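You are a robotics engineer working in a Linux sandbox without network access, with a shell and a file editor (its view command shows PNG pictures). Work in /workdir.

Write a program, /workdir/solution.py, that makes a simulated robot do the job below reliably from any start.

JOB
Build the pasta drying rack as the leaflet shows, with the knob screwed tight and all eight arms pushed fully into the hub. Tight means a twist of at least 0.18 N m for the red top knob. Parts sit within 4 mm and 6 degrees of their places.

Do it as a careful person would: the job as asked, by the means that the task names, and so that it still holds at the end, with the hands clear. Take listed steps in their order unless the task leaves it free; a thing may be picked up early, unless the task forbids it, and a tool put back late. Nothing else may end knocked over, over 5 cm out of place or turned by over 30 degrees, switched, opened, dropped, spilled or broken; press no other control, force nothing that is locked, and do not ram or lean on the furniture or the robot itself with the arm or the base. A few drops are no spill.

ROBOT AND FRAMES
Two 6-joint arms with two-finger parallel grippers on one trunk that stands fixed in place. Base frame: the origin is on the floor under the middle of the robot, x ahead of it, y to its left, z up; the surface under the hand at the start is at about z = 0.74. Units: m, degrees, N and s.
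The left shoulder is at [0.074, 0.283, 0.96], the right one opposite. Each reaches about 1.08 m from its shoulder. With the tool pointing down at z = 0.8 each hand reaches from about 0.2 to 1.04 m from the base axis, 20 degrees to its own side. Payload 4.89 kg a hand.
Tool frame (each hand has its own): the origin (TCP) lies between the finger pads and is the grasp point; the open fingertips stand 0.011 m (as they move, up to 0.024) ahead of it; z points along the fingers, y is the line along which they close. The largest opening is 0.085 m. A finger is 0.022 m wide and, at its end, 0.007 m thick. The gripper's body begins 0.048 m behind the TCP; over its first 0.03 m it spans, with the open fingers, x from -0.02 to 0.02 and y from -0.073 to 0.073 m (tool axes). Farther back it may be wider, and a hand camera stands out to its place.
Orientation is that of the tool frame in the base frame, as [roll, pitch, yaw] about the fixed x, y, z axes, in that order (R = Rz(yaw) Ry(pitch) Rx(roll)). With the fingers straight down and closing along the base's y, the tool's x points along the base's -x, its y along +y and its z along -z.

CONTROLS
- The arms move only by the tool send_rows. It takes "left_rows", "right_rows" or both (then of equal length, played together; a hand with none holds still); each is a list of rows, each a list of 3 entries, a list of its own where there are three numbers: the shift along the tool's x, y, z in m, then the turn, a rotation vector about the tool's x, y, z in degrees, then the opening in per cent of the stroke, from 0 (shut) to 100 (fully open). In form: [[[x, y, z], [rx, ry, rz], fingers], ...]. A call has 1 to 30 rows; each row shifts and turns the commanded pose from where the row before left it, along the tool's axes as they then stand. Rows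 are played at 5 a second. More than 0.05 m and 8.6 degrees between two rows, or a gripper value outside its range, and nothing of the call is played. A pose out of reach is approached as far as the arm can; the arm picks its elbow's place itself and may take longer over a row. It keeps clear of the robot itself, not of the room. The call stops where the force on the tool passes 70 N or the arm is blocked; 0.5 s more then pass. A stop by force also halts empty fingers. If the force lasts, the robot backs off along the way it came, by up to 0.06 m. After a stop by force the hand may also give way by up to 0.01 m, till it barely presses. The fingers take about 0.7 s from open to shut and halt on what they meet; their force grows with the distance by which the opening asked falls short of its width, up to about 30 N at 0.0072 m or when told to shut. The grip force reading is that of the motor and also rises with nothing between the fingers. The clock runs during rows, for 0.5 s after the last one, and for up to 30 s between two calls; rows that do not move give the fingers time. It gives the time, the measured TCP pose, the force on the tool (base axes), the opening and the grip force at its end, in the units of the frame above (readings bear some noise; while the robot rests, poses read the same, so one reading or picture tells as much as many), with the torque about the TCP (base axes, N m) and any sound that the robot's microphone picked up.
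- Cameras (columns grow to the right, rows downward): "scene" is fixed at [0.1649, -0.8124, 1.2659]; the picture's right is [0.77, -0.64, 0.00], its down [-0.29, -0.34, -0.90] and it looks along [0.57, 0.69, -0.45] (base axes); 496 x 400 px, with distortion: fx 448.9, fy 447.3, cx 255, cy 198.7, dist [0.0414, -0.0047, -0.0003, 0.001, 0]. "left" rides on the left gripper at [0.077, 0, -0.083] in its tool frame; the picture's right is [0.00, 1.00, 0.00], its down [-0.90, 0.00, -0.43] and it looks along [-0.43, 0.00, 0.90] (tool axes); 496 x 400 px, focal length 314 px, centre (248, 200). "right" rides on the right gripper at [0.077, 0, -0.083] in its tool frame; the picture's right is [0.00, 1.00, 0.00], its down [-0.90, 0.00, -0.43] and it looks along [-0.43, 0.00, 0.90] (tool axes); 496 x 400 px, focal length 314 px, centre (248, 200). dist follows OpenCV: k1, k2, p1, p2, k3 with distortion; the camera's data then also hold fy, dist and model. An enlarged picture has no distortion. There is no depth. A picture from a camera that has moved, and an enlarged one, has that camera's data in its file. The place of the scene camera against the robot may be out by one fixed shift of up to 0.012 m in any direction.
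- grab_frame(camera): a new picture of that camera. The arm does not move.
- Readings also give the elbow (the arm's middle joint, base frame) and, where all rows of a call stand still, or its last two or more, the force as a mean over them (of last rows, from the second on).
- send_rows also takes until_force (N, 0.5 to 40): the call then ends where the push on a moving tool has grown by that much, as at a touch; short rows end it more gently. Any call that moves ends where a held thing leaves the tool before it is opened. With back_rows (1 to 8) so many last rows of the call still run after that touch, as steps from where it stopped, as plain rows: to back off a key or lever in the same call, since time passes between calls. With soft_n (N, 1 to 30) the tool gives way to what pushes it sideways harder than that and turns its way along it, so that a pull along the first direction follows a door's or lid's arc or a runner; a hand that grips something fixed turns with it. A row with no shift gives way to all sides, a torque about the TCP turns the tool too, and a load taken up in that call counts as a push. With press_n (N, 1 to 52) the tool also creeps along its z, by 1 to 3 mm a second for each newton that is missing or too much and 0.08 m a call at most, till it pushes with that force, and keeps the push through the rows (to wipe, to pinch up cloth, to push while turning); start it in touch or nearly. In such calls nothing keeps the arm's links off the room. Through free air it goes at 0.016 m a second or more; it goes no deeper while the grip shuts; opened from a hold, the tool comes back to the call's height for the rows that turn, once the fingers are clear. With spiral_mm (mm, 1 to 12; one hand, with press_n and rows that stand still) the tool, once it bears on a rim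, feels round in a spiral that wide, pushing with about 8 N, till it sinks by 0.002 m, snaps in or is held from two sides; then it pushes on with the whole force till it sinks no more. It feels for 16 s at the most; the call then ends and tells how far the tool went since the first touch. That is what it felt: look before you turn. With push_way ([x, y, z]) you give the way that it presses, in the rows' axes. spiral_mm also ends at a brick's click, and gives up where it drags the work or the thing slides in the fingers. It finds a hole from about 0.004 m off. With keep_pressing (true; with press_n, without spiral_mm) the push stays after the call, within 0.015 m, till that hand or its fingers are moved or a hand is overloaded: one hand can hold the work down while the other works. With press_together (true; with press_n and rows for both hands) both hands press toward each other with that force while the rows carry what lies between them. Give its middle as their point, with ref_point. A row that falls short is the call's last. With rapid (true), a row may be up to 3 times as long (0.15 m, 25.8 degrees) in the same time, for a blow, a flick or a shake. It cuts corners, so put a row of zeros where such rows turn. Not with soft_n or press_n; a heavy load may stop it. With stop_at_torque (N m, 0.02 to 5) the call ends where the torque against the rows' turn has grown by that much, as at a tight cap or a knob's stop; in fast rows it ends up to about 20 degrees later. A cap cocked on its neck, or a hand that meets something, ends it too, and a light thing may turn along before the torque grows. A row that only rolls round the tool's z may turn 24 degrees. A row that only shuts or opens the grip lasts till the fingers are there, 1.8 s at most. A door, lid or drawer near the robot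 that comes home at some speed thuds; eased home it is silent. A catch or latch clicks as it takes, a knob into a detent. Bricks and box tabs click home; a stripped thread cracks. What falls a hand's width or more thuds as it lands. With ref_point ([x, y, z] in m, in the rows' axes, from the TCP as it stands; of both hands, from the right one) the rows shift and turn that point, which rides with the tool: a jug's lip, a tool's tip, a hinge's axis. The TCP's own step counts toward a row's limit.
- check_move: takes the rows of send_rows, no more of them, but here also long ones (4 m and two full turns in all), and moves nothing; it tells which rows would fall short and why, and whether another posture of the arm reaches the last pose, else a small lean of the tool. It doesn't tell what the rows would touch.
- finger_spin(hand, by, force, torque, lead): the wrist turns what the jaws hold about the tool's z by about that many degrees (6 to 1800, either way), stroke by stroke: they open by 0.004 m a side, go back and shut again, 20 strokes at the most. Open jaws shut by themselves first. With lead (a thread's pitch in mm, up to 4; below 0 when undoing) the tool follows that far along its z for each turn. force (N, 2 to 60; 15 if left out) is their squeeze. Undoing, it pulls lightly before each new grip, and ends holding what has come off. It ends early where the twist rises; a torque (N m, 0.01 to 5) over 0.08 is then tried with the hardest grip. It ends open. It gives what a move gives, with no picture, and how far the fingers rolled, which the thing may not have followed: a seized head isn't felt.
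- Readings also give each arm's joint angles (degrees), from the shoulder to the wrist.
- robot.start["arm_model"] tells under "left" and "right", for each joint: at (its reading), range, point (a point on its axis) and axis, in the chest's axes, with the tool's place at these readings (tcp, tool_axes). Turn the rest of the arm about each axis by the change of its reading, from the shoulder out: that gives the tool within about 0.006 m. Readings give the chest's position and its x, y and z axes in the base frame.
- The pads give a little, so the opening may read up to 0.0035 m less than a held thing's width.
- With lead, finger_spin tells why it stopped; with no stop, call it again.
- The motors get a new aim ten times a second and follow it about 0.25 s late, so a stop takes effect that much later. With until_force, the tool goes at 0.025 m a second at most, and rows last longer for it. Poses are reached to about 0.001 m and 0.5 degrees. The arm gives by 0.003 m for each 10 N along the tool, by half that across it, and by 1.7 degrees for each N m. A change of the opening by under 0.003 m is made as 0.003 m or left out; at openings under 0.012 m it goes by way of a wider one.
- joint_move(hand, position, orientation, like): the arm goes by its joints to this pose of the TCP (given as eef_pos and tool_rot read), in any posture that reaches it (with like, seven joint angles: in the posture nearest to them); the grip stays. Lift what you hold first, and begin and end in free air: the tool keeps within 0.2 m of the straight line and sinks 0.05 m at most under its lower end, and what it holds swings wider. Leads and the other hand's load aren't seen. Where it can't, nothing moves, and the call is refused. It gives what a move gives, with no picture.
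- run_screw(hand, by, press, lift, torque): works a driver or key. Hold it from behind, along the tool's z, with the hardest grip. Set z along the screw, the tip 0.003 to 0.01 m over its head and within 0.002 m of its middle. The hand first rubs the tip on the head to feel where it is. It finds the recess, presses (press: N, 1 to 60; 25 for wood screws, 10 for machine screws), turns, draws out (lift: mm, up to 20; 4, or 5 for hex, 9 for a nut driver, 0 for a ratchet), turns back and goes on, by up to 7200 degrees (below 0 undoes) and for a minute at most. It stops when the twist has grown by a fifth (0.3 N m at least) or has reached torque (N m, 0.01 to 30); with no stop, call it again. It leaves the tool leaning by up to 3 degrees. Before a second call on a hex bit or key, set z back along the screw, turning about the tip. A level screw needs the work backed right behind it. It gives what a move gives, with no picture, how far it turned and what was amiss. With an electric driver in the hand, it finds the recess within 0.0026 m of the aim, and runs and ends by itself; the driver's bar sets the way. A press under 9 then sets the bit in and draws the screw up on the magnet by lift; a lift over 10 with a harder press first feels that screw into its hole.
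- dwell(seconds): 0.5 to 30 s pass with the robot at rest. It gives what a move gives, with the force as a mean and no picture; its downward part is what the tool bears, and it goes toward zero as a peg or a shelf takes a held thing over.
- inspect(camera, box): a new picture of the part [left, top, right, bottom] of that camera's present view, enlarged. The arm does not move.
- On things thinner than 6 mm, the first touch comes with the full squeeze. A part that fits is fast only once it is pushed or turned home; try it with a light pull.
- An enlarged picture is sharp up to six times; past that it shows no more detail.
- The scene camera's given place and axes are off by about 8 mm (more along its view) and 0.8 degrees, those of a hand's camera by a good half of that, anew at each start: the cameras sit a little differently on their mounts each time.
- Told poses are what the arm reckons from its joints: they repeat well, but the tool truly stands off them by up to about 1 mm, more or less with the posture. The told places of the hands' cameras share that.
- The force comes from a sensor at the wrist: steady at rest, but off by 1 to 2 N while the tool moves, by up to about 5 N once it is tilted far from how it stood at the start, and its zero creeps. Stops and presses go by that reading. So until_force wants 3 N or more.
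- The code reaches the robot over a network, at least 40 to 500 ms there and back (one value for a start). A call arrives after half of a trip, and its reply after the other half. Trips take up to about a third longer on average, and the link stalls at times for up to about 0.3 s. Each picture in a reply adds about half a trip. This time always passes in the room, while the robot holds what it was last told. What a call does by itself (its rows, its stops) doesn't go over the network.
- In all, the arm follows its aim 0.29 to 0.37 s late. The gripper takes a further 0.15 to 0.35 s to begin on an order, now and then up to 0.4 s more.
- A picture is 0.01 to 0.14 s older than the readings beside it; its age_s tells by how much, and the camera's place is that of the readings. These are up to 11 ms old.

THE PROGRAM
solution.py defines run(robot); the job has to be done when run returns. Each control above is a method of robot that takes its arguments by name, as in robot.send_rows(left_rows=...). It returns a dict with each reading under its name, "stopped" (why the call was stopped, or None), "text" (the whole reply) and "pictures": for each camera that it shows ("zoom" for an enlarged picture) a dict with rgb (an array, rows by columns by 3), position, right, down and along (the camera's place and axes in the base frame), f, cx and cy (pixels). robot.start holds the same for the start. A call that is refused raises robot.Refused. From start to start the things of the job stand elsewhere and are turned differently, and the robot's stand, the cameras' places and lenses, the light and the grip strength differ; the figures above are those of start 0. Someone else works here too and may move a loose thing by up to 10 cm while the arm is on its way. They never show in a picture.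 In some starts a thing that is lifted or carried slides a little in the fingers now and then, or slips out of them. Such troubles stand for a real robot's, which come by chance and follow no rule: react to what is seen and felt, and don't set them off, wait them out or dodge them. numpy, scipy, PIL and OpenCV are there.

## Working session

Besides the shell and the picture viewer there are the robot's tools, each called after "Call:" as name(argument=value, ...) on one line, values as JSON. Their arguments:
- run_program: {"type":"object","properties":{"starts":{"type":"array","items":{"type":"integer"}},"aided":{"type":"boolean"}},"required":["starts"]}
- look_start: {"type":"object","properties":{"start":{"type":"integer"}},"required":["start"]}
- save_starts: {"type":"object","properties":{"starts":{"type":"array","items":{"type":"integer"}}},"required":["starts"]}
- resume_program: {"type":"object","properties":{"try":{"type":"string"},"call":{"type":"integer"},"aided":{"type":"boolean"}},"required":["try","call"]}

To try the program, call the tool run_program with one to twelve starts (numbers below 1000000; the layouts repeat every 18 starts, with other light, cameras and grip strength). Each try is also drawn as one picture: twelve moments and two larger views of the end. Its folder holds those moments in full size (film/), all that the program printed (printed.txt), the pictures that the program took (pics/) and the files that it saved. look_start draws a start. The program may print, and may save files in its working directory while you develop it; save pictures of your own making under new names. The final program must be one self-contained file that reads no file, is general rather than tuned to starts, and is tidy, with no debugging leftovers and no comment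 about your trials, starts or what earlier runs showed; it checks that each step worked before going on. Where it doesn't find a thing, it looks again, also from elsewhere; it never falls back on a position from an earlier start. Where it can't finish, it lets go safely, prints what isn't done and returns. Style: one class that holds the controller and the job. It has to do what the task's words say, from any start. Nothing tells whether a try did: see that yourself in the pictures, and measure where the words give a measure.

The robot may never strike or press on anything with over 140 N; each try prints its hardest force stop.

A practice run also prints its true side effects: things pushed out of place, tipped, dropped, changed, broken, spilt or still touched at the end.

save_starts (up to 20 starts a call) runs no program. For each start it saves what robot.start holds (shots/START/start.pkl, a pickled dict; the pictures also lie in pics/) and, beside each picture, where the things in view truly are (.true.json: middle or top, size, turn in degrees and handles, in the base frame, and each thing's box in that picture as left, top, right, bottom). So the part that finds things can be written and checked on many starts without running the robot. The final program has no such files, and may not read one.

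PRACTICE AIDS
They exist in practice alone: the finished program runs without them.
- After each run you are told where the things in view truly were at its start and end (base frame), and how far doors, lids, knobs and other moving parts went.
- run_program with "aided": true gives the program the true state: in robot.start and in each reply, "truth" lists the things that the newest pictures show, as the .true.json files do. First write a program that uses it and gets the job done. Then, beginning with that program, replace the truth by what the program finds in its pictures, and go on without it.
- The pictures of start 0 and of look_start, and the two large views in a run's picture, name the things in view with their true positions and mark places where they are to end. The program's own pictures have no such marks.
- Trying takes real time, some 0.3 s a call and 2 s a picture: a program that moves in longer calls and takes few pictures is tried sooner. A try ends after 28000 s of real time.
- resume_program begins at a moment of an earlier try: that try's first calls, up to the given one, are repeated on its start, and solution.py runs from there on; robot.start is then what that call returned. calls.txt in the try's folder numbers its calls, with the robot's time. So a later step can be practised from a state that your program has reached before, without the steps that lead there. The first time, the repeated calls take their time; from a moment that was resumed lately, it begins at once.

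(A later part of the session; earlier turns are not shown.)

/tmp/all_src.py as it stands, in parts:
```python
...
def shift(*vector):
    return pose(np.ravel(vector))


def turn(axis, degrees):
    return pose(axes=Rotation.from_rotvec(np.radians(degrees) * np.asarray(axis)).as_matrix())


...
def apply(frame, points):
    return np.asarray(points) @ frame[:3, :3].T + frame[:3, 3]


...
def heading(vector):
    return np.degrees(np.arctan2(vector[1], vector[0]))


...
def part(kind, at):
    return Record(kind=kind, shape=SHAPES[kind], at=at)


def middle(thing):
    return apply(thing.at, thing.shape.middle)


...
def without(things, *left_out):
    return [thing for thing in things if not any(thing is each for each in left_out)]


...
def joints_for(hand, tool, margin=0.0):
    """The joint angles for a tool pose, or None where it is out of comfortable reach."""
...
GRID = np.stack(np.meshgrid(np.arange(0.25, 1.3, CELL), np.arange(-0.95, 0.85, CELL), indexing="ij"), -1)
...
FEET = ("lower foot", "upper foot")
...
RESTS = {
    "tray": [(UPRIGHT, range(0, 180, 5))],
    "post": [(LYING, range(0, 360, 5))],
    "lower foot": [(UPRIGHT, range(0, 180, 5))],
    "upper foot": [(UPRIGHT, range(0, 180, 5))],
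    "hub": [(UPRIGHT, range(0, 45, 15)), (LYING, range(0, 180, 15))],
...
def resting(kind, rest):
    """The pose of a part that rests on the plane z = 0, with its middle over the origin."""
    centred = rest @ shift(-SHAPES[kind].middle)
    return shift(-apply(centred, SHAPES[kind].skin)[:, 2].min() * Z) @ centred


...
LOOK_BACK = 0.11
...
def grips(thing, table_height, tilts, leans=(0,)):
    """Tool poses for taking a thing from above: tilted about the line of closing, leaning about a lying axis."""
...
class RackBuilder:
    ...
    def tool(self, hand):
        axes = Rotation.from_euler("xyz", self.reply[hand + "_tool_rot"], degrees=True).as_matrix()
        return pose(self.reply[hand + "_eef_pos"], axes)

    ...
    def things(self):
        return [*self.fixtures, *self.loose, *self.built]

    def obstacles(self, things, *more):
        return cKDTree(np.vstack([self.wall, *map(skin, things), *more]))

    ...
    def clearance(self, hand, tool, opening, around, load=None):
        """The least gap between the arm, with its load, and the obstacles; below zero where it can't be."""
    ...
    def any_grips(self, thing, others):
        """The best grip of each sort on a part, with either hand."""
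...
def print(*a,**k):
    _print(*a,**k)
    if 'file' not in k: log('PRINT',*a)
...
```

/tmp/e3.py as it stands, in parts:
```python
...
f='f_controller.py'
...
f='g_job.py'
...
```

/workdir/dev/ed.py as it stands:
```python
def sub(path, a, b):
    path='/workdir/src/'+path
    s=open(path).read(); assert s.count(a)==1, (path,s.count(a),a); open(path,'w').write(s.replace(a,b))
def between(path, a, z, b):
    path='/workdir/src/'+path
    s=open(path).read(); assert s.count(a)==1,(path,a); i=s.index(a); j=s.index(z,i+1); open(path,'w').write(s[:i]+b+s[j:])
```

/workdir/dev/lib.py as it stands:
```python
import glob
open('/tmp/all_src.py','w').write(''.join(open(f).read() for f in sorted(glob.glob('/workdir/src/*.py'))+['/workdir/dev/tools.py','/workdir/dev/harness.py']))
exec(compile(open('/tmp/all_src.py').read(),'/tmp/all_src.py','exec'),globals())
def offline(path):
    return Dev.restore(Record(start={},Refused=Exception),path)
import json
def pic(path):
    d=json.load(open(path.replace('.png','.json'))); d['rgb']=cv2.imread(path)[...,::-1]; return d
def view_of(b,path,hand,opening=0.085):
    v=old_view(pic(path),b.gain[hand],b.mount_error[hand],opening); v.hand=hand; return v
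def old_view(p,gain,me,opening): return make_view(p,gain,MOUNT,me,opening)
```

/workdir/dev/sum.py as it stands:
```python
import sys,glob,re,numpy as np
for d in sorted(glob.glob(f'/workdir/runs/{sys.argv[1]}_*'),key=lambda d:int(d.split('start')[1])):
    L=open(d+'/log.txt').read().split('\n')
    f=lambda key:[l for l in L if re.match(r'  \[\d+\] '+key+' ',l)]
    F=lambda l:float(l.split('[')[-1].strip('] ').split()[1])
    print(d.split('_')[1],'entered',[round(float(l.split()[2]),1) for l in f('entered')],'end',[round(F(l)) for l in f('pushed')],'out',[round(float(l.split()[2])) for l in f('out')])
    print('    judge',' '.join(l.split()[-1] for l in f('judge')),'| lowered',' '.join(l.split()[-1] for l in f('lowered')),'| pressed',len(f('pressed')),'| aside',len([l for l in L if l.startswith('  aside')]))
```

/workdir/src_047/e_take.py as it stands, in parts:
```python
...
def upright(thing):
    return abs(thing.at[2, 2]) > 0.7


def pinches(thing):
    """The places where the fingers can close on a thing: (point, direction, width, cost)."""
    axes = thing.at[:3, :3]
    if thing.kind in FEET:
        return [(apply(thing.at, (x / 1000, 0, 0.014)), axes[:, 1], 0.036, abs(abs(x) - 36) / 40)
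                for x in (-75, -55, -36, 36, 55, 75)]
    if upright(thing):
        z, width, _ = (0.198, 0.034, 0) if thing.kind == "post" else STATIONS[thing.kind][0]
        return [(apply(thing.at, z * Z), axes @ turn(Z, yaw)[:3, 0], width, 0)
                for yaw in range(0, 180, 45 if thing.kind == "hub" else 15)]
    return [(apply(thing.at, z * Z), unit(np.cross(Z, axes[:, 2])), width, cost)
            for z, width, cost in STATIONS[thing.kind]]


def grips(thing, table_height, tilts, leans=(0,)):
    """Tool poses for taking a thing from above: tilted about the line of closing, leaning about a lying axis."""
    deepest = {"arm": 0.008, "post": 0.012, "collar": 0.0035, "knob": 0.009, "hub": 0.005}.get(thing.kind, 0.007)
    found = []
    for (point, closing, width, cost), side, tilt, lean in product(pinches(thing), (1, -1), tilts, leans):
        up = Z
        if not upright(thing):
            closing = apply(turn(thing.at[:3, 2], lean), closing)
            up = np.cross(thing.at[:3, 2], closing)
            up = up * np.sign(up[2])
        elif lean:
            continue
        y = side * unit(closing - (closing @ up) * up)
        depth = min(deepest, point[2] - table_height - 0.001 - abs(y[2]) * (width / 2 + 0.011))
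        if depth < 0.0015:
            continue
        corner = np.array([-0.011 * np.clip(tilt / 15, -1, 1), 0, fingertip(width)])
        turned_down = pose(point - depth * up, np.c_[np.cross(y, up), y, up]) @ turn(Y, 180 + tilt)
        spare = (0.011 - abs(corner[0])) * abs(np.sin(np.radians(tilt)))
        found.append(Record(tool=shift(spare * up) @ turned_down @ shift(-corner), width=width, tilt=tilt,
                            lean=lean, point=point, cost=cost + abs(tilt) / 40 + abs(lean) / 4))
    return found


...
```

Call:
run_program(starts=[72,73,74,75,76,77,78,79,80,81], aided=true)

```text
start 72: the program ran to its end; ended at 1471 s after 662 calls; force stops 0; side effects: none; picture: runs/051_start72/film.png
truly, at the start (base frame, m): lower rack foot middle [0.763, -0.024, 0.754], turned -92.0 degrees; upper rack foot middle [0.748, -0.51, 0.754], turned 85.0 degrees; turned rack post middle [0.908, -0.195, 0.757], turned 162.0 degrees; red rack hub middle [0.579, -0.216, 0.754], turned -94.0 degrees; wooden collar middle [0.687, -0.308, 0.746], turned 136.0 degrees; drying arm middle [0.725, 0.362, 0.761], turned 180.0 degrees; drying arm middle [0.772, 0.43, 0.746], turned -23.0 degrees; drying arm middle [0.578, 0.08, 0.746], turned -52.0 degrees; drying arm middle [0.891, 0.017, 0.746], turned -143.0 degrees; drying arm middle [0.725, 0.234, 0.761], turned 180.0 degrees; drying arm middle [0.666, -0.076, 0.746], turned -127.0 degrees; drying arm middle [0.661, 0.33, 0.757], turned -179.0 degrees; drying arm middle [0.725, 0.138, 0.761], turned 180.0 degrees; red top knob middle [0.752, -0.212, 0.755], turned 79.0 degrees
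truly, at the end (base frame, m): lower rack foot middle [0.72, -0.117, 0.754], turned -37.0 degrees; upper rack foot middle [0.72, -0.117, 0.754], turned 144.0 degrees; turned rack post middle [0.72, -0.117, 0.881], turned -129.0 degrees; red rack hub middle [0.72, -0.117, 0.982], turned 49.0 degrees; wooden collar middle [0.72, -0.117, 1.002], turned -101.0 degrees; drying arm middle [0.775, -0.054, 0.982], turned 49.0 degrees; drying arm middle [0.783, -0.172, 0.981], turned -41.0 degrees; drying arm middle [0.665, -0.179, 0.981], turned -132.0 degrees; drying arm middle [0.715, -0.033, 0.981], turned 94.0 degrees; drying arm middle [0.725, -0.2, 0.981], turned -87.0 degrees; drying arm middle [0.658, -0.061, 0.981], turned 139.0 degrees; drying arm middle [0.804, -0.112, 0.982], turned 4.0 degrees; drying arm middle [0.637, -0.122, 0.981], turned -176.0 degrees; red top knob middle [0.72, -0.117, 1.023], turned -152.0 degrees
Setback: the arm does not go into the hub.
The rack is built.
t 1471.3 calls 662

start 73: the program ran to its end; ended at 1226 s after 575 calls; force stops 0; side effects: none; picture: runs/051_start73/film.png
truly, at the start (base frame, m): lower rack foot middle [0.617, -0.078, 0.754], turned -11.0 degrees; upper rack foot middle [0.54, -0.429, 0.754], turned -6.0 degrees; turned rack post middle [0.873, -0.436, 0.757], turned -14.0 degrees; red rack hub middle [0.687, -0.37, 0.754], turned -134.0 degrees; wooden collar middle [0.707, -0.444, 0.746], turned 179.0 degrees; drying arm middle [0.695, 0.444, 0.746], turned -179.0 degrees; drying arm middle [0.675, 0.33, 0.761], turned 180.0 degrees; drying arm middle [0.751, 0.107, 0.746], turned 16.0 degrees; drying arm middle [0.811, 0.009, 0.746], turned -161.0 degrees; drying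 arm middle [0.632, 0.41, 0.746], turned -178.0 degrees; drying arm middle [0.52, 0.067, 0.746], turned -101.0 degrees; drying arm middle [0.675, 0.17, 0.761], turned 180.0 degrees; drying arm middle [0.785, -0.127, 0.746], turned 109.0 degrees; red top knob middle [0.665, -0.158, 0.755], turned -59.0 degrees
truly, at the end (base frame, m): lower rack foot middle [0.651, -0.146, 0.754], turned 7.0 degrees; upper rack foot middle [0.651, -0.146, 0.754], turned -173.0 degrees; turned rack post middle [0.651, -0.146, 0.881], turned -175.0 degrees; red rack hub middle [0.651, -0.146, 0.982], turned -88.0 degrees; wooden collar middle [0.651, -0.145, 1.002], turned -66.0 degrees; drying arm middle [0.708, -0.084, 0.981], turned 47.0 degrees; drying arm middle [0.649, -0.062, 0.982], turned 92.0 degrees; drying arm middle [0.595, -0.207, 0.982], turned -133.0 degrees; drying arm middle [0.568, -0.149, 0.981], turned -178.0 degrees; drying arm middle [0.591, -0.088, 0.981], turned 137.0 degrees; drying arm middle [0.712, -0.203, 0.982], turned -43.0 degrees; drying arm middle [0.654, -0.229, 0.981], turned -88.0 degrees; drying arm middle [0.735, -0.143, 0.982], turned 2.0 degrees; red top knob middle [0.651, -0.146, 1.023], turned 39.0 degrees
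The rack is built.
t 1226.0 calls 575

start 74: the program ran to its end; ended at 1231 s after 620 calls; force stops 0; side effects: none; picture: runs/051_start74/film.png
truly, at the start (base frame, m): lower rack foot middle [0.735, -0.087, 0.754], turned -164.0 degrees; upper rack foot middle [0.534, -0.504, 0.754], turned 20.0 degrees; turned rack post middle [0.641, -0.343, 0.757], turned -1.0 degrees; red rack hub middle [0.747, -0.219, 0.754], turned 103.0 degrees; wooden collar middle [0.578, -0.216, 0.746], turned -41.0 degrees; drying arm middle [0.607, 0.455, 0.746], turned -61.0 degrees; drying arm middle [0.625, 0.33, 0.761], turned 180.0 degrees; drying arm middle [0.541, 0.042, 0.746], turned -112.0 degrees; drying arm middle [0.625, 0.266, 0.761], turned 180.0 degrees; drying arm middle [0.753, 0.067, 0.746], turned 68.0 degrees; drying arm middle [0.627, 0.137, 0.761], turned -180.0 degrees; drying arm middle [0.521, 0.357, 0.746], turned 93.0 degrees; drying arm middle [0.481, -0.168, 0.746], turned 67.0 degrees; red top knob middle [0.73, -0.316, 0.755], turned -170.0 degrees; leaflet middle [0.968, -0.107, 0.873], turned -89.0 degrees
truly, at the end (base frame, m): lower rack foot middle [0.686, -0.071, 0.754], turned -127.0 degrees; upper rack foot middle [0.686, -0.071, 0.754], turned -127.0 degrees; turned rack post middle [0.686, -0.071, 0.881], turned -129.0 degrees; red rack hub middle [0.686, -0.071, 0.982], turned -132.0 degrees; wooden collar middle [0.686, -0.071, 1.002], turned 70.0 degrees; drying arm middle [0.682, 0.013, 0.981], turned 93.0 degrees; drying arm middle [0.77, -0.067, 0.981], turned 3.0 degrees; drying arm middle [0.603, -0.075, 0.981], turned -177.0 degrees; drying arm middle [0.69, -0.154, 0.981], turned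 -87.0 degrees; drying arm middle [0.63, -0.132, 0.981], turned -132.0 degrees; drying arm middle [0.625, -0.014, 0.981], turned 138.0 degrees; drying arm middle [0.748, -0.127, 0.981], turned -42.0 degrees; drying arm middle [0.742, -0.009, 0.981], turned 48.0 degrees; red top knob middle [0.686, -0.071, 1.023], turned -14.0 degrees
Setback: the right hand has lost what it held.
Setback: the left hand has lost what it held.
The rack is built.
t 1231.0 calls 620

start 75: the program ran to its end; ended at 1263 s after 598 calls; force stops 0; side effects: none; picture: runs/051_start75/film.png
truly, at the start (base frame, m): lower rack foot middle [0.619, 0.044, 0.754], turned 70.0 degrees; upper rack foot middle [0.722, -0.158, 0.754], turned 78.0 degrees; turned rack post middle [0.881, -0.138, 0.757], turned 55.0 degrees; red rack hub middle [0.823, -0.378, 0.754], turned -12.0 degrees; wooden collar middle [0.855, -0.049, 0.746], turned -28.0 degrees; drying arm middle [0.725, 0.462, 0.761], turned 180.0 degrees; drying arm middle [0.781, 0.101, 0.746], turned -149.0 degrees; drying arm middle [0.835, 0.345, 0.746], turned 97.0 degrees; drying arm middle [0.784, 0.2, 0.746], turned 170.0 degrees; drying arm middle [0.725, 0.334, 0.761], turned 180.0 degrees; drying arm middle [0.673, 0.53, 0.746], turned -8.0 degrees; drying arm middle [0.725, 0.27, 0.761], turned 180.0 degrees; drying arm middle [0.627, 0.388, 0.746], turned -89.0 degrees; red top knob middle [0.586, -0.406, 0.755], turned 170.0 degrees
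truly, at the end (base frame, m): lower rack foot middle [0.676, -0.159, 0.754], turned 98.0 degrees; upper rack foot middle [0.676, -0.159, 0.754], turned -81.0 degrees; turned rack post middle [0.676, -0.159, 0.881], turned -174.0 degrees; red rack hub middle [0.676, -0.159, 0.982], turned -177.0 degrees; wooden collar middle [0.676, -0.159, 1.002], turned 66.0 degrees; drying arm middle [0.731, -0.097, 0.981], turned 49.0 degrees; drying arm middle [0.614, -0.104, 0.981], turned 138.0 degrees; drying arm middle [0.739, -0.215, 0.981], turned -41.0 degrees; drying arm middle [0.592, -0.164, 0.981], turned -177.0 degrees; drying arm middle [0.681, -0.243, 0.981], turned -87.0 degrees; drying arm middle [0.67, -0.076, 0.981], turned 94.0 degrees; drying arm middle [0.621, -0.222, 0.982], turned -131.0 degrees; drying arm middle [0.759, -0.154, 0.98], turned 4.0 degrees; red top knob middle [0.676, -0.159, 1.023], turned -90.0 degrees
The rack is built.
t 1262.6 calls 598

start 76: the program ran to its end; ended at 1290 s after 626 calls; force stops 0; side effects: none; picture: runs/051_start76/film.png
truly, at the start (base frame, m): lower rack foot middle [0.804, -0.04, 0.754], turned -156.0 degrees; upper rack foot middle [0.716, -0.256, 0.754], turned 98.0 degrees; turned rack post middle [0.932, -0.026, 0.757], turned 2.0 degrees; red rack hub middle [0.68, -0.42, 0.754], turned -122.0 degrees; wooden collar middle [0.971, -0.364, 0.746], turned -86.0 degrees; drying arm middle [0.716, 0.403, 0.746], turned 138.0 degrees; drying arm middle [0.57, 0.116, 0.746], turned 80.0 degrees; drying arm middle [0.828, 0.1, 0.746], turned -179.0 degrees; drying arm middle [0.78, 0.216, 0.746], turned -80.0 degrees; drying arm middle [0.574, 0.024, 0.746], turned -178.0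 degrees; drying arm middle [0.692, 0.119, 0.751], turned -98.0 degrees; drying arm middle [0.559, -0.148, 0.746], turned 47.0 degrees; drying arm middle [0.608, -0.051, 0.746], turned 4.0 degrees; red top knob middle [0.659, -0.558, 0.755], turned -21.0 degrees
truly, at the end (base frame, m): lower rack foot middle [0.731, -0.192, 0.754], turned -84.0 degrees; upper rack foot middle [0.731, -0.192, 0.754], turned -84.0 degrees; turned rack post middle [0.731, -0.192, 0.881], turned 94.0 degrees; red rack hub middle [0.731, -0.192, 0.982], turned 91.0 degrees; wooden collar middle [0.731, -0.192, 1.002], turned 70.0 degrees; drying arm middle [0.67, -0.135, 0.982], turned 137.0 degrees; drying arm middle [0.814, -0.189, 0.981], turned 2.0 degrees; drying arm middle [0.792, -0.249, 0.982], turned -43.0 degrees; drying arm middle [0.729, -0.108, 0.982], turned 92.0 degrees; drying arm middle [0.673, -0.252, 0.981], turned -134.0 degrees; drying arm middle [0.733, -0.275, 0.981], turned -88.0 degrees; drying arm middle [0.787, -0.13, 0.982], turned 48.0 degrees; drying arm middle [0.647, -0.194, 0.981], turned -178.0 degrees; red top knob middle [0.731, -0.192, 1.023], turned 140.0 degrees
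The rack is built.
t 1289.9 calls 626

start 77: the program ran to its end; ended at 708 s after 292 calls; force stops 0; side effects: none; picture: runs/051_start77/film.png
truly, at the start (base frame, m): lower rack foot middle [0.75, -0.147, 0.754], turned -92.0 degrees; upper rack foot middle [0.925, -0.496, 0.754], turned -10.0 degrees; turned rack post middle [0.611, -0.351, 0.757], turned 155.0 degrees; red rack hub middle [0.811, -0.479, 0.754], turned 43.0 degrees; wooden collar middle [0.854, -0.123, 0.746], turned -31.0 degrees; drying arm middle [0.612, 0.317, 0.746], turned 91.0 degrees; drying arm middle [0.716, 0.396, 0.746], turned 178.0 degrees; drying arm middle [0.725, 0.298, 0.761], turned -180.0 degrees; drying arm middle [0.725, 0.266, 0.761], turned -180.0 degrees; drying arm middle [0.645, -0.062, 0.746], turned 49.0 degrees; drying arm middle [0.849, 0.155, 0.746], turned 72.0 degrees; drying arm middle [0.615, 0.171, 0.746], turned 55.0 degrees; drying arm middle [0.842, -0.109, 0.757], turned -52.0 degrees; red top knob middle [0.887, -0.296, 0.755], turned -169.0 degrees
truly, at the end (base frame, m): lower rack foot middle [0.666, -0.087, 0.754], turned -92.0 degrees; upper rack foot middle [0.993, -0.49, 0.754], turned -10.0 degrees; turned rack post middle [0.611, -0.351, 0.757], turned 155.0 degrees; red rack hub middle [0.811, -0.479, 0.754], turned 43.0 degrees; wooden collar middle [0.854, -0.123, 0.746], turned -31.0 degrees; drying arm middle [0.612, 0.317, 0.746], turned 91.0 degrees; drying arm middle [0.843, 0.347, 0.746], turned -82.0 degrees; drying arm middle [0.725, 0.298, 0.761], turned -180.0 degrees; drying arm middle [0.725, 0.266, 0.761], turned -180.0 degrees; drying arm middle [0.646, 0.13, 0.746], turned 70.0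 degrees; drying arm middle [0.849, 0.155, 0.746], turned 72.0 degrees; drying arm middle [0.615, 0.171, 0.746], turned 55.0 degrees; drying arm middle [0.845, 0.024, 0.746], turned 68.0 degrees; red top knob middle [0.887, -0.296, 0.755], turned -169.0 degrees
Setback: the upper foot is not between the fingers.
Setback: no upper foot can be taken.
Setback: no upper foot can be taken.
Setback: no upper foot can be taken.
Setback: no upper foot can be taken.
Setback: no upper foot can be taken.
Not done: fit the upper foot, fit the post, fit the hub, fit the collar, fit the knob, tighten the knob, push in arm 1, push in arm 2, push in arm 3, push in arm 4, push in arm 5, push in arm 6, push in arm 7, push in arm 8, look the rack over.
t 708.1 calls 292

start 78: the program ran to its end; ended at 1407 s after 617 calls; force stops 0; side effects: none; picture: runs/051_start78/film.png
truly, at the start (base frame, m): lower rack foot middle [0.658, -0.057, 0.754], turned -81.0 degrees; upper rack foot middle [0.698, -0.219, 0.754], turned 86.0 degrees; turned rack post middle [0.761, -0.335, 0.757], turned -89.0 degrees; red rack hub middle [0.494, -0.322, 0.754], turned 146.0 degrees; wooden collar middle [0.639, -0.423, 0.746], turned 118.0 degrees; drying arm middle [0.518, 0.34, 0.746], turned -101.0 degrees; drying arm middle [0.674, 0.415, 0.746], turned -171.0 degrees; drying arm middle [0.565, 0.202, 0.746], turned -94.0 degrees; drying arm middle [0.612, 0.096, 0.746], turned 9.0 degrees; drying arm middle [0.747, 0.018, 0.746], turned -93.0 degrees; drying arm middle [0.555, -0.082, 0.746], turned 126.0 degrees; drying arm middle [0.49, 0.164, 0.746], turned 108.0 degrees; drying arm middle [0.505, 0.033, 0.746], turned 180.0 degrees; red top knob middle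 [0.531, -0.401, 0.755], turned 138.0 degrees
truly, at the end (base frame, m): lower rack foot middle [0.674, -0.18, 0.754], turned 138.0 degrees; upper rack foot middle [0.674, -0.18, 0.754], turned -42.0 degrees; turned rack post middle [0.674, -0.179, 0.881], turned -42.0 degrees; red rack hub middle [0.674, -0.179, 0.982], turned 45.0 degrees; wooden collar middle [0.675, -0.179, 1.002], turned 63.0 degrees; drying arm middle [0.616, -0.239, 0.982], turned -135.0 degrees; drying arm middle [0.675, -0.263, 0.982], turned -90.0 degrees; drying arm middle [0.591, -0.18, 0.982], turned -180.0 degrees; drying arm middle [0.758, -0.179, 0.981], turned 1.0 degrees; drying arm middle [0.732, -0.119, 0.981], turned 46.0 degrees; drying arm middle [0.615, -0.121, 0.982], turned 135.0 degrees; drying arm middle [0.672, -0.096, 0.983], turned 92.0 degrees; drying arm middle [0.734, -0.238, 0.981], turned -45.0 degrees; red top knob middle [0.674, -0.179, 1.023], turned 80.0 degrees
Setback: the right hand has lost what it held.
The rack is built.
t 1406.7 calls 617

start 79: the program ran to its end; ended at 1161 s after 550 calls; force stops 0; side effects: none; picture: runs/051_start79/film.png
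truly, at the start (base frame, m): lower rack foot middle [0.872, 0.037, 0.754], turned -74.0 degrees; upper rack foot middle [0.82, -0.162, 0.754], turned -33.0 degrees; turned rack post middle [0.777, -0.05, 0.766], turned -164.0 degrees; red rack hub middle [0.679, -0.472, 0.754], turned 87.0 degrees; wooden collar middle [0.658, -0.039, 0.746], turned 83.0 degrees; drying arm middle [0.678, 0.453, 0.746], turned -167.0 degrees; drying arm middle [0.599, 0.345, 0.746], turned -35.0 degrees; drying arm middle [0.725, 0.298, 0.761], turned -180.0 degrees; drying arm middle [0.725, 0.266, 0.761], turned -180.0 degrees; drying arm middle [0.604, 0.099, 0.746], turned -113.0 degrees; drying arm middle [0.774, -0.016, 0.746], turned 87.0 degrees; drying arm middle [0.725, 0.17, 0.761], turned -180.0 degrees; drying arm middle [0.867, 0.171, 0.746], turned 134.0 degrees; red top knob middle [0.704, -0.399, 0.755], turned 20.0 degrees
truly, at the end (base frame, m): lower rack foot middle [0.718, -0.224, 0.754], turned 140.0 degrees; upper rack foot middle [0.718, -0.224, 0.754], turned -40.0 degrees; turned rack post middle [0.718, -0.224, 0.881], turned 47.0 degrees; red rack hub middle [0.718, -0.224, 0.982], turned 46.0 degrees; wooden collar middle [0.718, -0.224, 1.002], turned 8.0 degrees; drying arm middle [0.802, -0.222, 0.982], turned 1.0 degrees; drying arm middle [0.72, -0.307, 0.982], turned -89.0 degrees; drying arm middle [0.66, -0.284, 0.982], turned -133.0 degrees; drying arm middle [0.635, -0.226, 0.982], turned -178.0 degrees; drying arm middle [0.776, -0.164, 0.981], turned 46.0 degrees; drying arm middle [0.778, -0.282, 0.981], turned -44.0 degrees; drying arm middle [0.716, -0.14, 0.981], turned 91.0 degrees; drying arm middle [0.657, -0.166, 0.981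], turned 137.0 degrees; red top knob middle [0.718, -0.224, 1.023], turned -39.0 degrees
Setback: the post is not between the fingers.
Setback: the arm is not in the fingers as it should be.
The rack is built.
t 1160.8 calls 550

start 80: the program ran to its end; ended at 1233 s after 614 calls; force stops 0; side effects: none; picture: runs/051_start80/film.png
truly, at the start (base frame, m): lower rack foot middle [0.709, -0.014, 0.754], turned -86.0 degrees; upper rack foot middle [0.97, -0.435, 0.754], turned 102.0 degrees; turned rack post middle [0.844, -0.171, 0.757], turned -150.0 degrees; red rack hub middle [0.567, -0.22, 0.754], turned 133.0 degrees; wooden collar middle [0.774, -0.166, 0.746], turned -26.0 degrees; drying arm middle [0.675, 0.362, 0.761], turned 180.0 degrees; drying arm middle [0.575, 0.268, 0.746], turned -84.0 degrees; drying arm middle [0.675, 0.298, 0.761], turned 180.0 degrees; drying arm middle [0.675, 0.266, 0.761], turned 180.0 degrees; drying arm middle [0.791, -0.005, 0.746], turned 106.0 degrees; drying arm middle [0.588, 0.119, 0.746], turned 55.0 degrees; drying arm middle [0.702, 0.447, 0.746], turned -162.0 degrees; drying arm middle [0.533, -0.009, 0.746], turned -137.0 degrees; red top knob middle [0.68, -0.353, 0.755], turned 25.0 degrees
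truly, at the end (base frame, m): lower rack foot middle [0.64, -0.116, 0.754], turned -37.0 degrees; upper rack foot middle [0.64, -0.116, 0.754], turned 143.0 degrees; turned rack post middle [0.64, -0.116, 0.881], turned -129.0 degrees; red rack hub middle [0.64, -0.116, 0.982], turned -133.0 degrees; wooden collar middle [0.64, -0.115, 1.002], turned 115.0 degrees; drying arm middle [0.696, -0.054, 0.982], turned 48.0 degrees; drying arm middle [0.702, -0.172, 0.981], turned -42.0 degrees; drying arm middle [0.723, -0.112, 0.982], turned 3.0 degrees; drying arm middle [0.644, -0.199, 0.981], turned -87.0 degrees; drying arm middle [0.584, -0.178, 0.981], turned -132.0 degrees; drying arm middle [0.578, -0.059, 0.981], turned 137.0 degrees; drying arm middle [0.636, -0.032, 0.981], turned 93.0 degrees; drying arm middle [0.556, -0.12, 0.981], turned -177.0 degrees; red top knob middle [0.64, -0.116, 1.023], turned 136.0 degrees
Setback: the left hand has lost what it held.
The rack is built.
t 1233.4 calls 614

start 81: the program ran to its end; ended at 1357 s after 640 calls; force stops 0; side effects: none; picture: runs/051_start81/film.png
truly, at the start (base frame, m): lower rack foot middle [0.897, -0.186, 0.754], turned -104.0 degrees; upper rack foot middle [0.645, -0.172, 0.754], turned 30.0 degrees; turned rack post middle [0.573, -0.504, 0.756], turned 23.0 degrees; red rack hub middle [0.773, -0.316, 0.754], turned -174.0 degrees; wooden collar middle [0.584, -0.435, 0.746], turned -14.0 degrees; drying arm middle [0.646, 0.425, 0.746], turned -64.0 degrees; drying arm middle [0.773, 0.397, 0.75], turned 35.0 degrees; drying arm middle [0.725, 0.298, 0.761], turned 180.0 degrees; drying arm middle [0.725, 0.266, 0.761], turned 180.0 degrees; drying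 arm middle [0.808, 0.019, 0.746], turned -117.0 degrees; drying arm middle [0.854, 0.149, 0.746], turned -9.0 degrees; drying arm middle [0.729, 0.086, 0.75], turned -104.0 degrees; drying arm middle [0.596, 0.145, 0.746], turned -71.0 degrees; red top knob middle [0.687, -0.472, 0.755], turned -22.0 degrees
truly, at the end (base frame, m): lower rack foot middle [0.692, -0.152, 0.754], turned -83.0 degrees; upper rack foot middle [0.692, -0.152, 0.754], turned -83.0 degrees; turned rack post middle [0.692, -0.152, 0.881], turned -175.0 degrees; red rack hub middle [0.692, -0.152, 0.982], turned -88.0 degrees; wooden collar middle [0.692, -0.152, 1.002], turned 93.0 degrees; drying arm middle [0.689, -0.069, 0.981], turned 92.0 degrees; drying arm middle [0.695, -0.236, 0.981], turned -88.0 degrees; drying arm middle [0.776, -0.15, 0.981], turned 2.0 degrees; drying arm middle [0.753, -0.21, 0.982], turned -43.0 degrees; drying arm middle [0.609, -0.155, 0.981], turned -178.0 degrees; drying arm middle [0.636, -0.214, 0.981], turned -133.0 degrees; drying arm middle [0.632, -0.095, 0.981], turned 137.0 degrees; drying arm middle [0.749, -0.091, 0.981], turned 47.0 degrees; red top knob middle [0.692, -0.152, 1.023], turned 77.0 degrees
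Setback: the hub is not between the fingers.
The rack is built.
t 1357.2 calls 640
```

```bash
cd /workdir; python3 dev/sum.py 051; grep -n "PRINT\|stock \|aside\|confirm right upper\|CHECKP" runs/051_start77/log.txt | cut -c1-330 | tail -22; grep -h "judge  post" runs/051_*/log.txt
```

```text
start72 entered [16.1, 18.1, 16.2, 13.4, 13.7, 12.7, 13.8, 12.7, 13.8, 12.9, 13.9] end [22, 21, 21, 21, 21, 20, 22, 20] out [-1, -1, -1, -1, -1, -1, -1, -1]
    judge -0.2 0.6 0.2 0.1 0.0 -0.1 0.5 -0.3 0.6 -0.1 0.3 -0.3 0.2 0.0 0.2 -0.5 0.4 -0.2 0.3 -0.4 0.4 | lowered 0.2 1.5 0.6 0.6 6.0 6.0 6.1 6.1 0.3 | pressed 0 | aside 6
start73 entered [14.1, 12.7, 13.5, 13.4, 13.4, 13.4, 14.7, 13.0] end [19, 19, 19, 20, 18, 18, 18, 22] out [0, -1, -1, 0, 0, -1, 0, -1]
    judge 0.3 -0.2 -0.2 0.2 -0.1 0.7 -0.4 0.1 -0.4 0.2 -0.2 0.7 0.1 0.6 -0.0 0.4 -0.2 0.1 -0.5 0.1 -0.2 | lowered 11.5 -0.2 -0.2 0.7 0.6 0.3 0.1 | pressed 0 | aside 6
start74 entered [12.9, 14.1, 12.6, 13.9, 13.4, 14.1, 12.8, 13.8] end [19, 16, 18, 17, 19, 20, 18, 19] out [0, -1, 0, -1, 0, 0, -1, 0]
    judge -0.1 -0.6 0.0 0.3 0.2 0.1 0.3 -0.0 0.2 0.2 0.4 -0.2 0.3 0.7 0.6 0.1 0.2 0.6 0.4 0.2 0.4 | lowered 26.0 9.2 9.2 -0.4 -0.4 2.1 2.0 2.0 2.0 2.0 1.9 1.9 1.8 1.8 0.4 0.2 5.9 0.1 0.1 | pressed 0 | aside 5
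start75 entered [14.0, 12.1, 14.1, 13.1, 16.0, 13.9, 13.3, 13.8, 12.9] end [19, 18, 21, 20, 18, 18, 20, 18] out [12, -1, -1, -1, -1, -1, -1, -1]
    judge 0.1 0.8 -0.2 0.2 0.1 13.3 0.8 0.0 0.3 -0.1 0.3 0.0 0.2 -0.0 0.6 0.1 0.3 -0.1 0.2 -0.1 0.2 -0.5 | lowered 12.7 0.0 0.0 25.4 4.9 4.9 1.6 1.6 0.0 1.9 1.8 1.8 1.9 1.9 6.1 6.1 6.0 6.0 0.2 | pressed 3 | aside 3
start76 entered [13.0, 15.5, 13.7, 13.4, 13.5, 12.9, 13.8, 12.7, 14.0] end [15, 17, 15, 12, 17, 14, 17, 19] out [1, 1, 0, 9, 1, 3, 1, 0]
    judge -0.4 0.5 0.4 0.2 0.0 0.1 0.4 -0.4 8.7 0.7 -0.7 2.9 0.9 -0.5 0.2 0.3 -0.7 -0.3 0.6 0.6 0.5 0.3 -0.5 | lowered 12.0 -0.7 -0.7 -0.1 0.1 -0.2 0.4 | pressed 5 | aside 7
start77 entered [] end [] out []
    judge  | lowered  | pressed 0 | aside 20
start78 entered [11.6, 13.8, 13.2, 13.8, 12.2, 13.9, 13.5, 14.1] end [20, 18, 19, 19, 19, 16, 19, 20] out [0, 0, 0, 0, 0, 0, 0, 0]
    judge 0.0 0.8 -0.3 0.3 0.1 -0.1 0.3 -0.8 -0.0 -0.5 0.0 -0.6 0.2 0.4 -1.5 0.4 0.2 -1.6 -0.9 -0.2 2.2 1.5 2.2 1.2 | lowered -0.2 29.5 3.2 3.2 3.1 3.1 3.0 3.0 3.1 3.1 0.1 0.4 0.2 | pressed 6 | aside 5
start79 entered [12.3, 13.5, 13.6, 14.0, 12.7, 13.5, 12.6, 13.6] end [19, 16, 17, 18, 20, 20, 20, 19] out [1, 1, 1, 1, 0, 1, 1, 1]
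    judge 0.1 0.5 -0.1 0.1 0.2 -0.5 0.3 0.1 0.4 -0.2 0.3 -0.4 0.1 0.7 1.1 0.8 0.1 -0.1 -0.0 0.8 0.3 | lowered 0.3 0.4 -0.2 -0.0 0.1 | pressed 0 | aside 6
start80 entered [12.8, 14.0, 13.5, 13.6, 12.8, 13.7, 12.6, 13.9] end [20, 17, 18, 20, 19, 21, 20, 19] out [0, 12, 0, 0, 0, -1, -1, 0]
    judge -0.0 0.7 -0.8 0.2 0.1 0.1 12.8 2.1 1.1 0.3 0.4 -0.2 0.1 -0.6 0.1 0.4 0.3 -0.0 0.1 -0.4 0.1 -0.6 0.2 | lowered -0.1 1.3 0.0 0.3 0.6 | pressed 3 | aside 5
start81 entered [13.8, 12.0, 13.7, 12.7, 13.7, 12.8, 14.1, 12.0] end [14, 18, 21, 18, 19, 18, 15, 18] out [-1, -1, 12, -1, -1, -1, 0, -1]
    judge 0.6 0.4 -0.4 0.2 0.2 0.6 -0.2 13.1 1.2 -0.1 0.2 -0.1 0.6 -0.0 1.0 0.2 0.7 0.1 0.4 -0.0 0.4 -0.3 | lowered -0.2 1.3 0.3 0.8 -0.0 | pressed 3 | aside 8
244:CHECKPOINT 192 call 192 t 460.0
245:  aside upper foot [ 0.991 -0.49   0.753]
246:  aside arm [0.807 0.054 0.746]
263:  aside upper foot [ 0.991 -0.49   0.753]
264:  aside upper foot [ 0.991 -0.49   0.753]
265:PRINT Setback: no upper foot can be taken.
277:  [216] stock left tray:0.50/473 post:0.97/274 lower foot:0.98/343 hub:1.00/67 block:0.87/83 knob:1.00/46 arm:1.00/138 arm:0.98/184 arm:0.98/201 arm:1.00/92 arm:0.98/136 arm:1.00/77 arm:0.98/120 arm:0.97/117 collar:0.86/71
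297:  [235] stock left tray:0.54/1047 post:0.95/596 lower foot:0.95/841 upper foot:0.98/340 hub:0.98/227 block:0.90/264 knob:0.88/157 arm:1.00/237 arm:0.98/390 arm:1.00/255 arm:0.95/544 arm:0.90/472 arm:0.91/466 arm:0.97/265 arm:0.94/247 collar:0.90/172
298:  aside upper foot [ 0.992 -0.49   0.752]
317:CHECKPOINT 249 call 249 t 600.9
318:  aside upper foot [ 0.992 -0.49   0.752]
319:  aside upper foot [ 0.992 -0.49   0.752]
320:PRINT Setback: no upper foot can be taken.
332:  [259] stock left tray:0.44/463 post:0.99/275 lower foot:0.91/341 hub:0.89/53 block:0.88/85 knob:1.00/46 arm:1.00/182 arm:1.00/110 arm:1.00/84 arm:1.00/136 arm:1.00/71 arm:0.91/201 arm:0.99/111 arm:0.98/109 collar:0.87/60
351:  [277] stock left tray:0.60/1027 post:0.96/600 lower foot:0.94/831 upper foot:0.97/294 hub:0.96/213 block:0.91/265 knob:0.88/157 arm:0.98/385 arm:1.00/236 arm:1.00/251 arm:0.94/523 arm:0.91/470 arm:0.90/462 arm:0.96/257 arm:0.93/238 collar:0.93/161
352:  aside upper foot [ 0.992 -0.49   0.752]
371:CHECKPOINT 291 call 291 t 703.1
372:  aside upper foot [ 0.992 -0.49   0.752]
373:  aside upper foot [ 0.992 -0.49   0.752]
374:PRINT Setback: no upper foot can be taken.
377:PRINT Not done: fit the upper foot, fit the post, fit the hub, fit the collar, fit the knob, tighten the knob, push in arm 1, push in arm 2, push in arm 3, push in arm 4, push in arm 5, push in arm 6, push in arm 7, push in arm 8, look the rack over.
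378:PRINT t 708.1 calls 292
  [172] judge  post:0.69/432 err[ 1.   0.8 -1. ] roll1.2 0.6
  [163] judge  post:0.70/443 err[ 1.3  1.8 -0.8] roll0.2 -0.2
  [177] judge  post:0.69/426 err[ 1.5  1.4 -1.5] roll1.4 -0.6
  [137] judge  post:0.68/444 err[ 0.7  0.6 -1.5] roll-0.0 0.8
  [179] judge  post:0.75/447 err[ 0.5  1.5 -1. ] roll0.1 0.5
  [181] judge  post:0.69/453 err[ 1.4  0.6 -1.3] roll2.2 0.8
  [175] judge  post:0.72/432 err[-0.  -0.  -1.7] roll1.2 0.5
  [166] judge  post:0.71/439 err[ 1.2  1.4 -1.6] roll0.8 0.7
  [163] judge  post:0.68/475 err[ 0.7 -0.6 -1.5] roll-0.6 0.4
```

```bash
cd /workdir && cat > dev/t_77.py <<'EOF'
import sys; sys.path.insert(0,'/workdir/dev')
from t_f2 import *
b=offline('/workdir/runs/051_start77/ck_291.pkl'); b.saving=False; b.note=lambda *a: None
t=[x for x in b.loose if x.kind=='upper foot'][0]
print(middle(t),heading(t.at[:3,0]),b.setbacks,[(f.kind,middle(f).round(3),round(heading(f.at[:3,0]))) for f in b.fixtures])
around=b.obstacles(without(b.things(),t))
for g in grips(t,b.table.height,(0,-20,20,35)):
    if g.point[0]>0.96: continue
    ends=[joints_for('right',g.tool@shift(-k*Z),-30) for k in (0,LOOK_BACK)]
    print(g.point.round(3),g.tilt,round(heading(g.tool[:3,0])),[None if e is None else e.round() for e in ends],round(b.clearance('right',g.tool,0.06,around),4))
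print(len(b.any_grips(t,without(b.things(),t))))
EOF
python3 dev/t_77.py; ls runs/051_start77/film; sed -n 150,165p runs/051_start77/log.txt | cut -c1-150; grep -n "upper foot" runs/051_start77/log.txt | head -12 | cut -c1-150
```

```text
[ 0.99201101 -0.4897766   0.75204373] 80.40023548024033 5 [('leaflet', array([ 0.923, -0.048,  0.739]), 5), ('tray', array([0.725, 0.251, 0.75 ]), 89), ('block', array([ 0.84 , -0.39 ,  0.754]), 0)]
0
00_0s.png
01_39s.png
02_86s.png
03_103s.png
04_132s.png
05_170s.png
06_217s.png
07_284s.png
08_354s.png
09_441s.png
10_562s.png
11_708s.png
    [124] t=301.6 R2 [ 662 -122  841] F [0 0 0] o=46.1  
    [125] t=302.7 R1 [ 662 -123  881] F [ 0  0 -1] o=46.1  
    look right [-1.   0.1 -0.2] [ 0.06  0.14 -0.02]
  [126] confirm right lower foot:1.00/311 err[-0.6  0.5 -1.2]
  [126] done  lay down the lower foot
CHECKPOINT 126 call 126 t 302.7
  aside upper foot [ 0.992 -0.49   0.752]
  aside upper foot [ 0.992 -0.49   0.752]
PRINT Setback: no upper foot can be taken.
  FREE HANDS
    [127] t=307.8 R15 [ 420 -459 1102] F [0 0 0] o=46.1  
    [128] t=310.2 L7 [ 630  380 1139] F [0 1 0] o=85.2  
    look left [0.1 0.2 0.2] [-0.01 -0.03  0.06]
    [130] t=313.1 L8 [ 630   89 1139] F [0 1 0] o=85.2  
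    look left [-0.3  0.2 -0.4] [ 0.03 -0.03  0.03]
    [132] t=316.9 L12 [ 421  360 1100] F [1 0 0] o=85.2  
27:  [26] stock left tray:0.75/488 post:0.98/275 lower foot:0.92/346 upper foot:0.97/148 hub:1.00/77 block:0.93/83 knob:0.93/43 arm:1.00/147 arm:1.00/
29:  site [ 0.664 -0.086  0.739] table 0.7386566663765347 {'lower foot': 0, 'upper foot': 0, 'post': 0, 'hub': 0, 'collar': 0, 'knob': 0, 'arm': 0}
98:  [80] confirm right upper foot:1.00/300 err[-0.4  0.8 -0.7]
102:  [83] confirm right upper foot:0.00/366 err[-68.4  -5.2  -0.7]
104:PRINT Setback: the upper foot is not between the fingers.
135:  [112] stock left tray:0.55/1047 post:0.96/599 lower foot:0.98/836 upper foot:0.98/341 hub:0.96/226 block:0.94/265 knob:0.81/153 arm:1.00/237 arm
136:  aside upper foot [ 0.992 -0.49   0.752]
156:  aside upper foot [ 0.992 -0.49   0.752]
157:  aside upper foot [ 0.992 -0.49   0.752]
158:PRINT Setback: no upper foot can be taken.
189:  [154] stock left tray:0.58/1031 post:0.96/599 lower foot:0.95/832 upper foot:0.97/303 hub:0.98/215 block:0.93/264 knob:0.86/157 arm:0.98/388 arm
190:  aside upper foot [ 0.992 -0.49   0.752]
```

View /workdir/runs/051_start77/film.png

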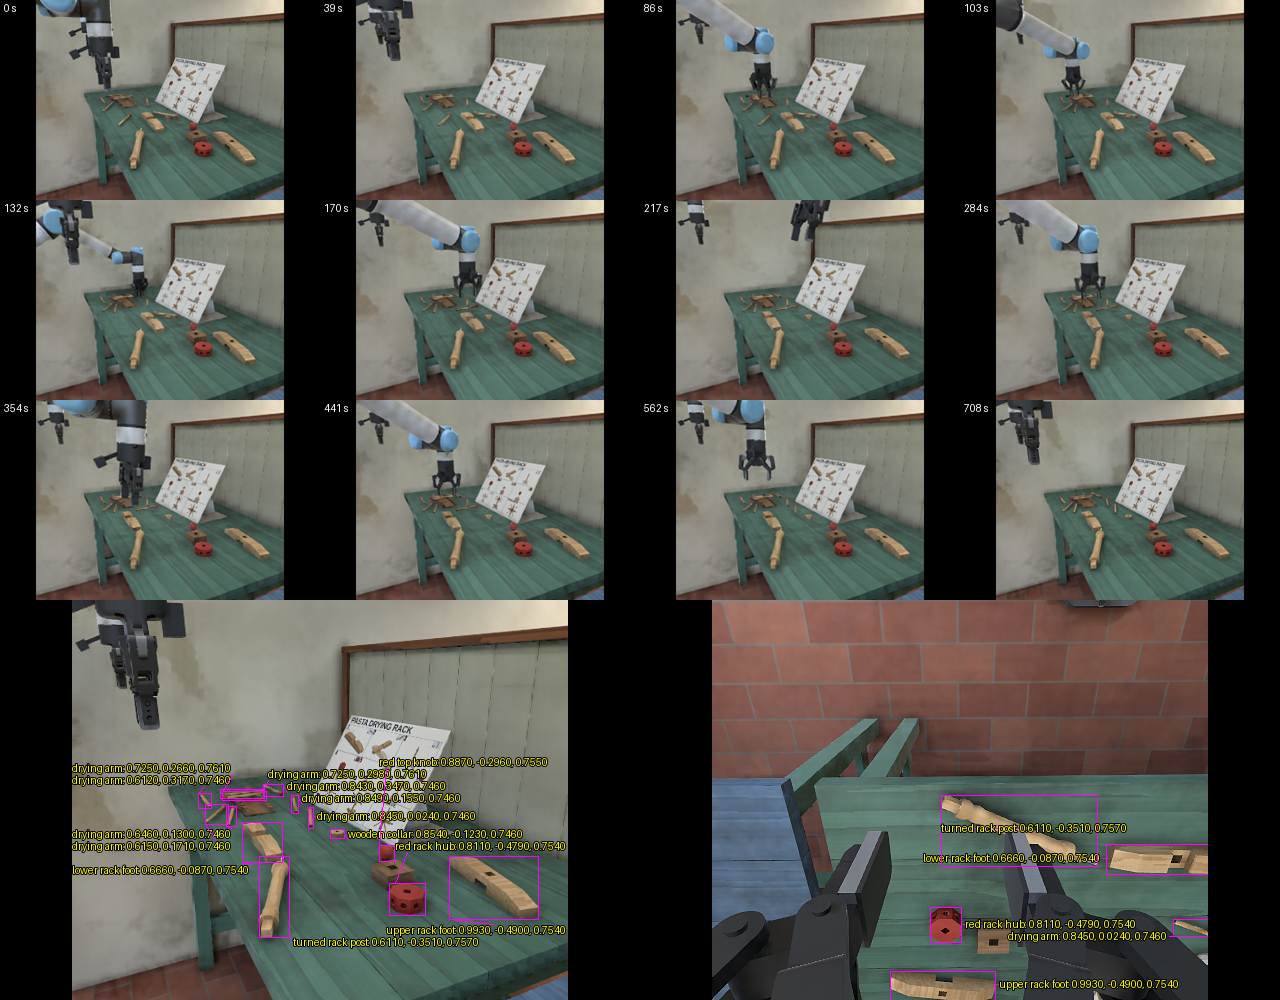

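```bash
cd /workdir && python3 dev/sum.py 047 | grep -o "lowered.*| pressed" ; python3 - <<'EOF'
exec(open('dev/ed.py').read())
sub('e_take.py','(x / 1000, 0, 0.014)), axes[:, 1]','(x / 1000, 0, 0.017)), axes[:, 1]')
sub('e_take.py','"knob": 0.009, "hub": 0.005}.get(thing.kind, 0.007)','"knob": 0.009, "hub": 0.005}.get(thing.kind, 0.010)')
sub('e_take.py','''        if not upright(thing):
            closing = apply(turn(thing.at[:3, 2], lean), closing)
            up = np.cross(thing.at[:3, 2], closing)
            up = up * np.sign(up[2])
''','''        if thing.kind in FEET or not upright(thing):
            axis = thing.at[:3, 0 if thing.kind in FEET else 2]
            closing = apply(turn(axis, lean), closing)
            up = np.cross(axis, closing)
            up = up * np.sign(up[2])
''')
EOF
cat > dev/t_far.py <<'EOF'
import sys; sys.path.insert(0,'/workdir/dev')
from t_f2 import *
from multiprocessing import Pool
b=offline('/workdir/runs/051_start77/ck_291.pkl'); b.saving=False; b.note=lambda *a: None; b.setbacks=0
fix=[f for f in b.fixtures if f.kind=='leaflet']
t=[x for x in b.loose if x.kind=='upper foot'][0]
print([(g.hand,g.tilt,g.lean,round(g.cost,1)) for g in b.any_grips(t,without(b.things(),t))])
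ins=GRID[b.table.inside>0]; print(ins.min(0),ins.max(0))
def row(a):
    kind,way,places=a; out=[]
    for x,y in places:
        bad=0
        for yaw in range(0,180,30):
            th=part(kind,shift(x,y,b.table.height)@turn(Z,yaw)@resting(kind,RESTS[kind][way][0]))
            bad+=not b.any_grips(th,fix)
        out.append(bad)
    return kind,way,out
P=[(0.96,-0.45),(1.0,-0.45),(1.04,-0.45),(1.07,-0.45),(1.0,-0.62),(0.42,-0.2),(0.42,-0.6),(0.96,0.3),(1.0,0.3),(1.04,0.3),(0.42,0.3),(0.88,-0.05)]
print(P)
with Pool(8) as p:
    for r in p.map(row,[(k,w,P) for k in ('upper foot','post','hub','collar','knob','arm') for w in range(len(RESTS[k]))]): print(r)
EOF
python3 dev/t_far.py
```

```text
lowered -0.4 1.2 0.3 24.8 0.9 0.9 0.2 | pressed
lowered -0.4 27.2 27.1 26.8 26.7 27.2 27.1 27.0 26.8 27.0 26.9 27.1 27.0 26.9 26.8 27.3 1.0 1.0 0.3 -0.5 0.3 | pressed
lowered 0.2 27.3 27.4 27.3 27.1 27.2 27.3 27.2 27.2 27.1 27.0 27.1 27.1 27.1 27.0 27.5 13.7 13.7 1.2 1.2 0.0 25.1 3.3 3.3 0.5 0.5 5.7 5.7 -0.0 | pressed
lowered 0.2 27.9 27.8 28.0 27.7 27.7 27.6 27.6 27.5 27.4 27.4 25.5 13.0 13.0 1.0 1.0 0.6 0.8 0.8 | pressed
lowered 12.7 -0.4 -0.4 25.1 1.1 1.1 0.3 0.4 0.1 | pressed
lowered 0.2 24.8 17.2 17.2 0.9 0.9 0.8 -0.2 0.2 | pressed
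lowered 1.5 24.6 0.5 0.5 0.3 -0.0 0.3 | pressed
lowered -0.1 0.2 0.9 0.1 0.8 | pressed
lowered 12.1 -0.3 -0.3 28.5 28.5 28.6 28.5 28.4 28.3 28.3 28.3 28.4 28.4 29.2 29.2 28.4 28.3 28.3 28.3 28.1 28.0 28.2 28.1 28.0 27.9 27.9 28.0 27.8 27.8 28.1 27.9 28.4 28.3 28.4 28.3 28.5 28.4 28.2 28.2 28.3 28.3 28.3 28.2 28.1 28.0 0.2 0.2 25.1 -0.2 -0.2 5.5 5.5 5.7 5.7 5.4 5.4 0.1 | pressed
lowered -0.4 1.4 -0.2 25.1 25.1 25.2 25.2 0.1 0.1 | pressed
[('right', 0, -9, np.float64(2.5)), ('right', 20, -9, np.float64(2.9)), ('right', -20, -9, np.float64(3.0)), ('right', 35, -9, np.float64(3.3)), ('right', -33, -9, np.float64(3.3)), ('right', 0, -25, np.float64(6.5)), ('right', 20, -25, np.float64(6.9)), ('right', -20, -25, np.float64(7.0)), ('right', 35, -25, np.float64(7.3)), ('right', -33, -25, np.float64(7.3)), ('right', 57, -25, np.float64(8.4))]
[ 0.532 -0.689] [1.084 0.574]
[(0.96, -0.45), (1.0, -0.45), (1.04, -0.45), (1.07, -0.45), (1.0, -0.62), (0.42, -0.2), (0.42, -0.6), (0.96, 0.3), (1.0, 0.3), (1.04, 0.3), (0.42, 0.3), (0.88, -0.05)]
('upper foot', 0, [0, 0, 0, 0, 0, 0, 0, 0, 0, 0, 0, 0])
('post', 0, [0, 0, 0, 1, 0, 0, 0, 0, 0, 0, 0, 0])
('hub', 0, [0, 0, 0, 0, 0, 0, 0, 0, 0, 0, 0, 0])
('hub', 1, [0, 0, 0, 1, 0, 0, 0, 0, 0, 0, 0, 0])
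('collar', 0, [0, 0, 0, 0, 0, 0, 0, 0, 0, 0, 0, 0])
('collar', 1, [0, 0, 0, 0, 0, 0, 0, 0, 0, 0, 0, 0])
('knob', 0, [0, 0, 0, 0, 0, 0, 0, 0, 0, 0, 0, 0])
('knob', 1, [0, 0, 0, 0, 0, 0, 0, 0, 0, 0, 0, 0])
('knob', 2, [0, 0, 0, 0, 0, 0, 0, 0, 0, 0, 0, 0])
('arm', 0, [0, 0, 1, 1, 0, 0, 0, 0, 0, 2, 0, 0])
```

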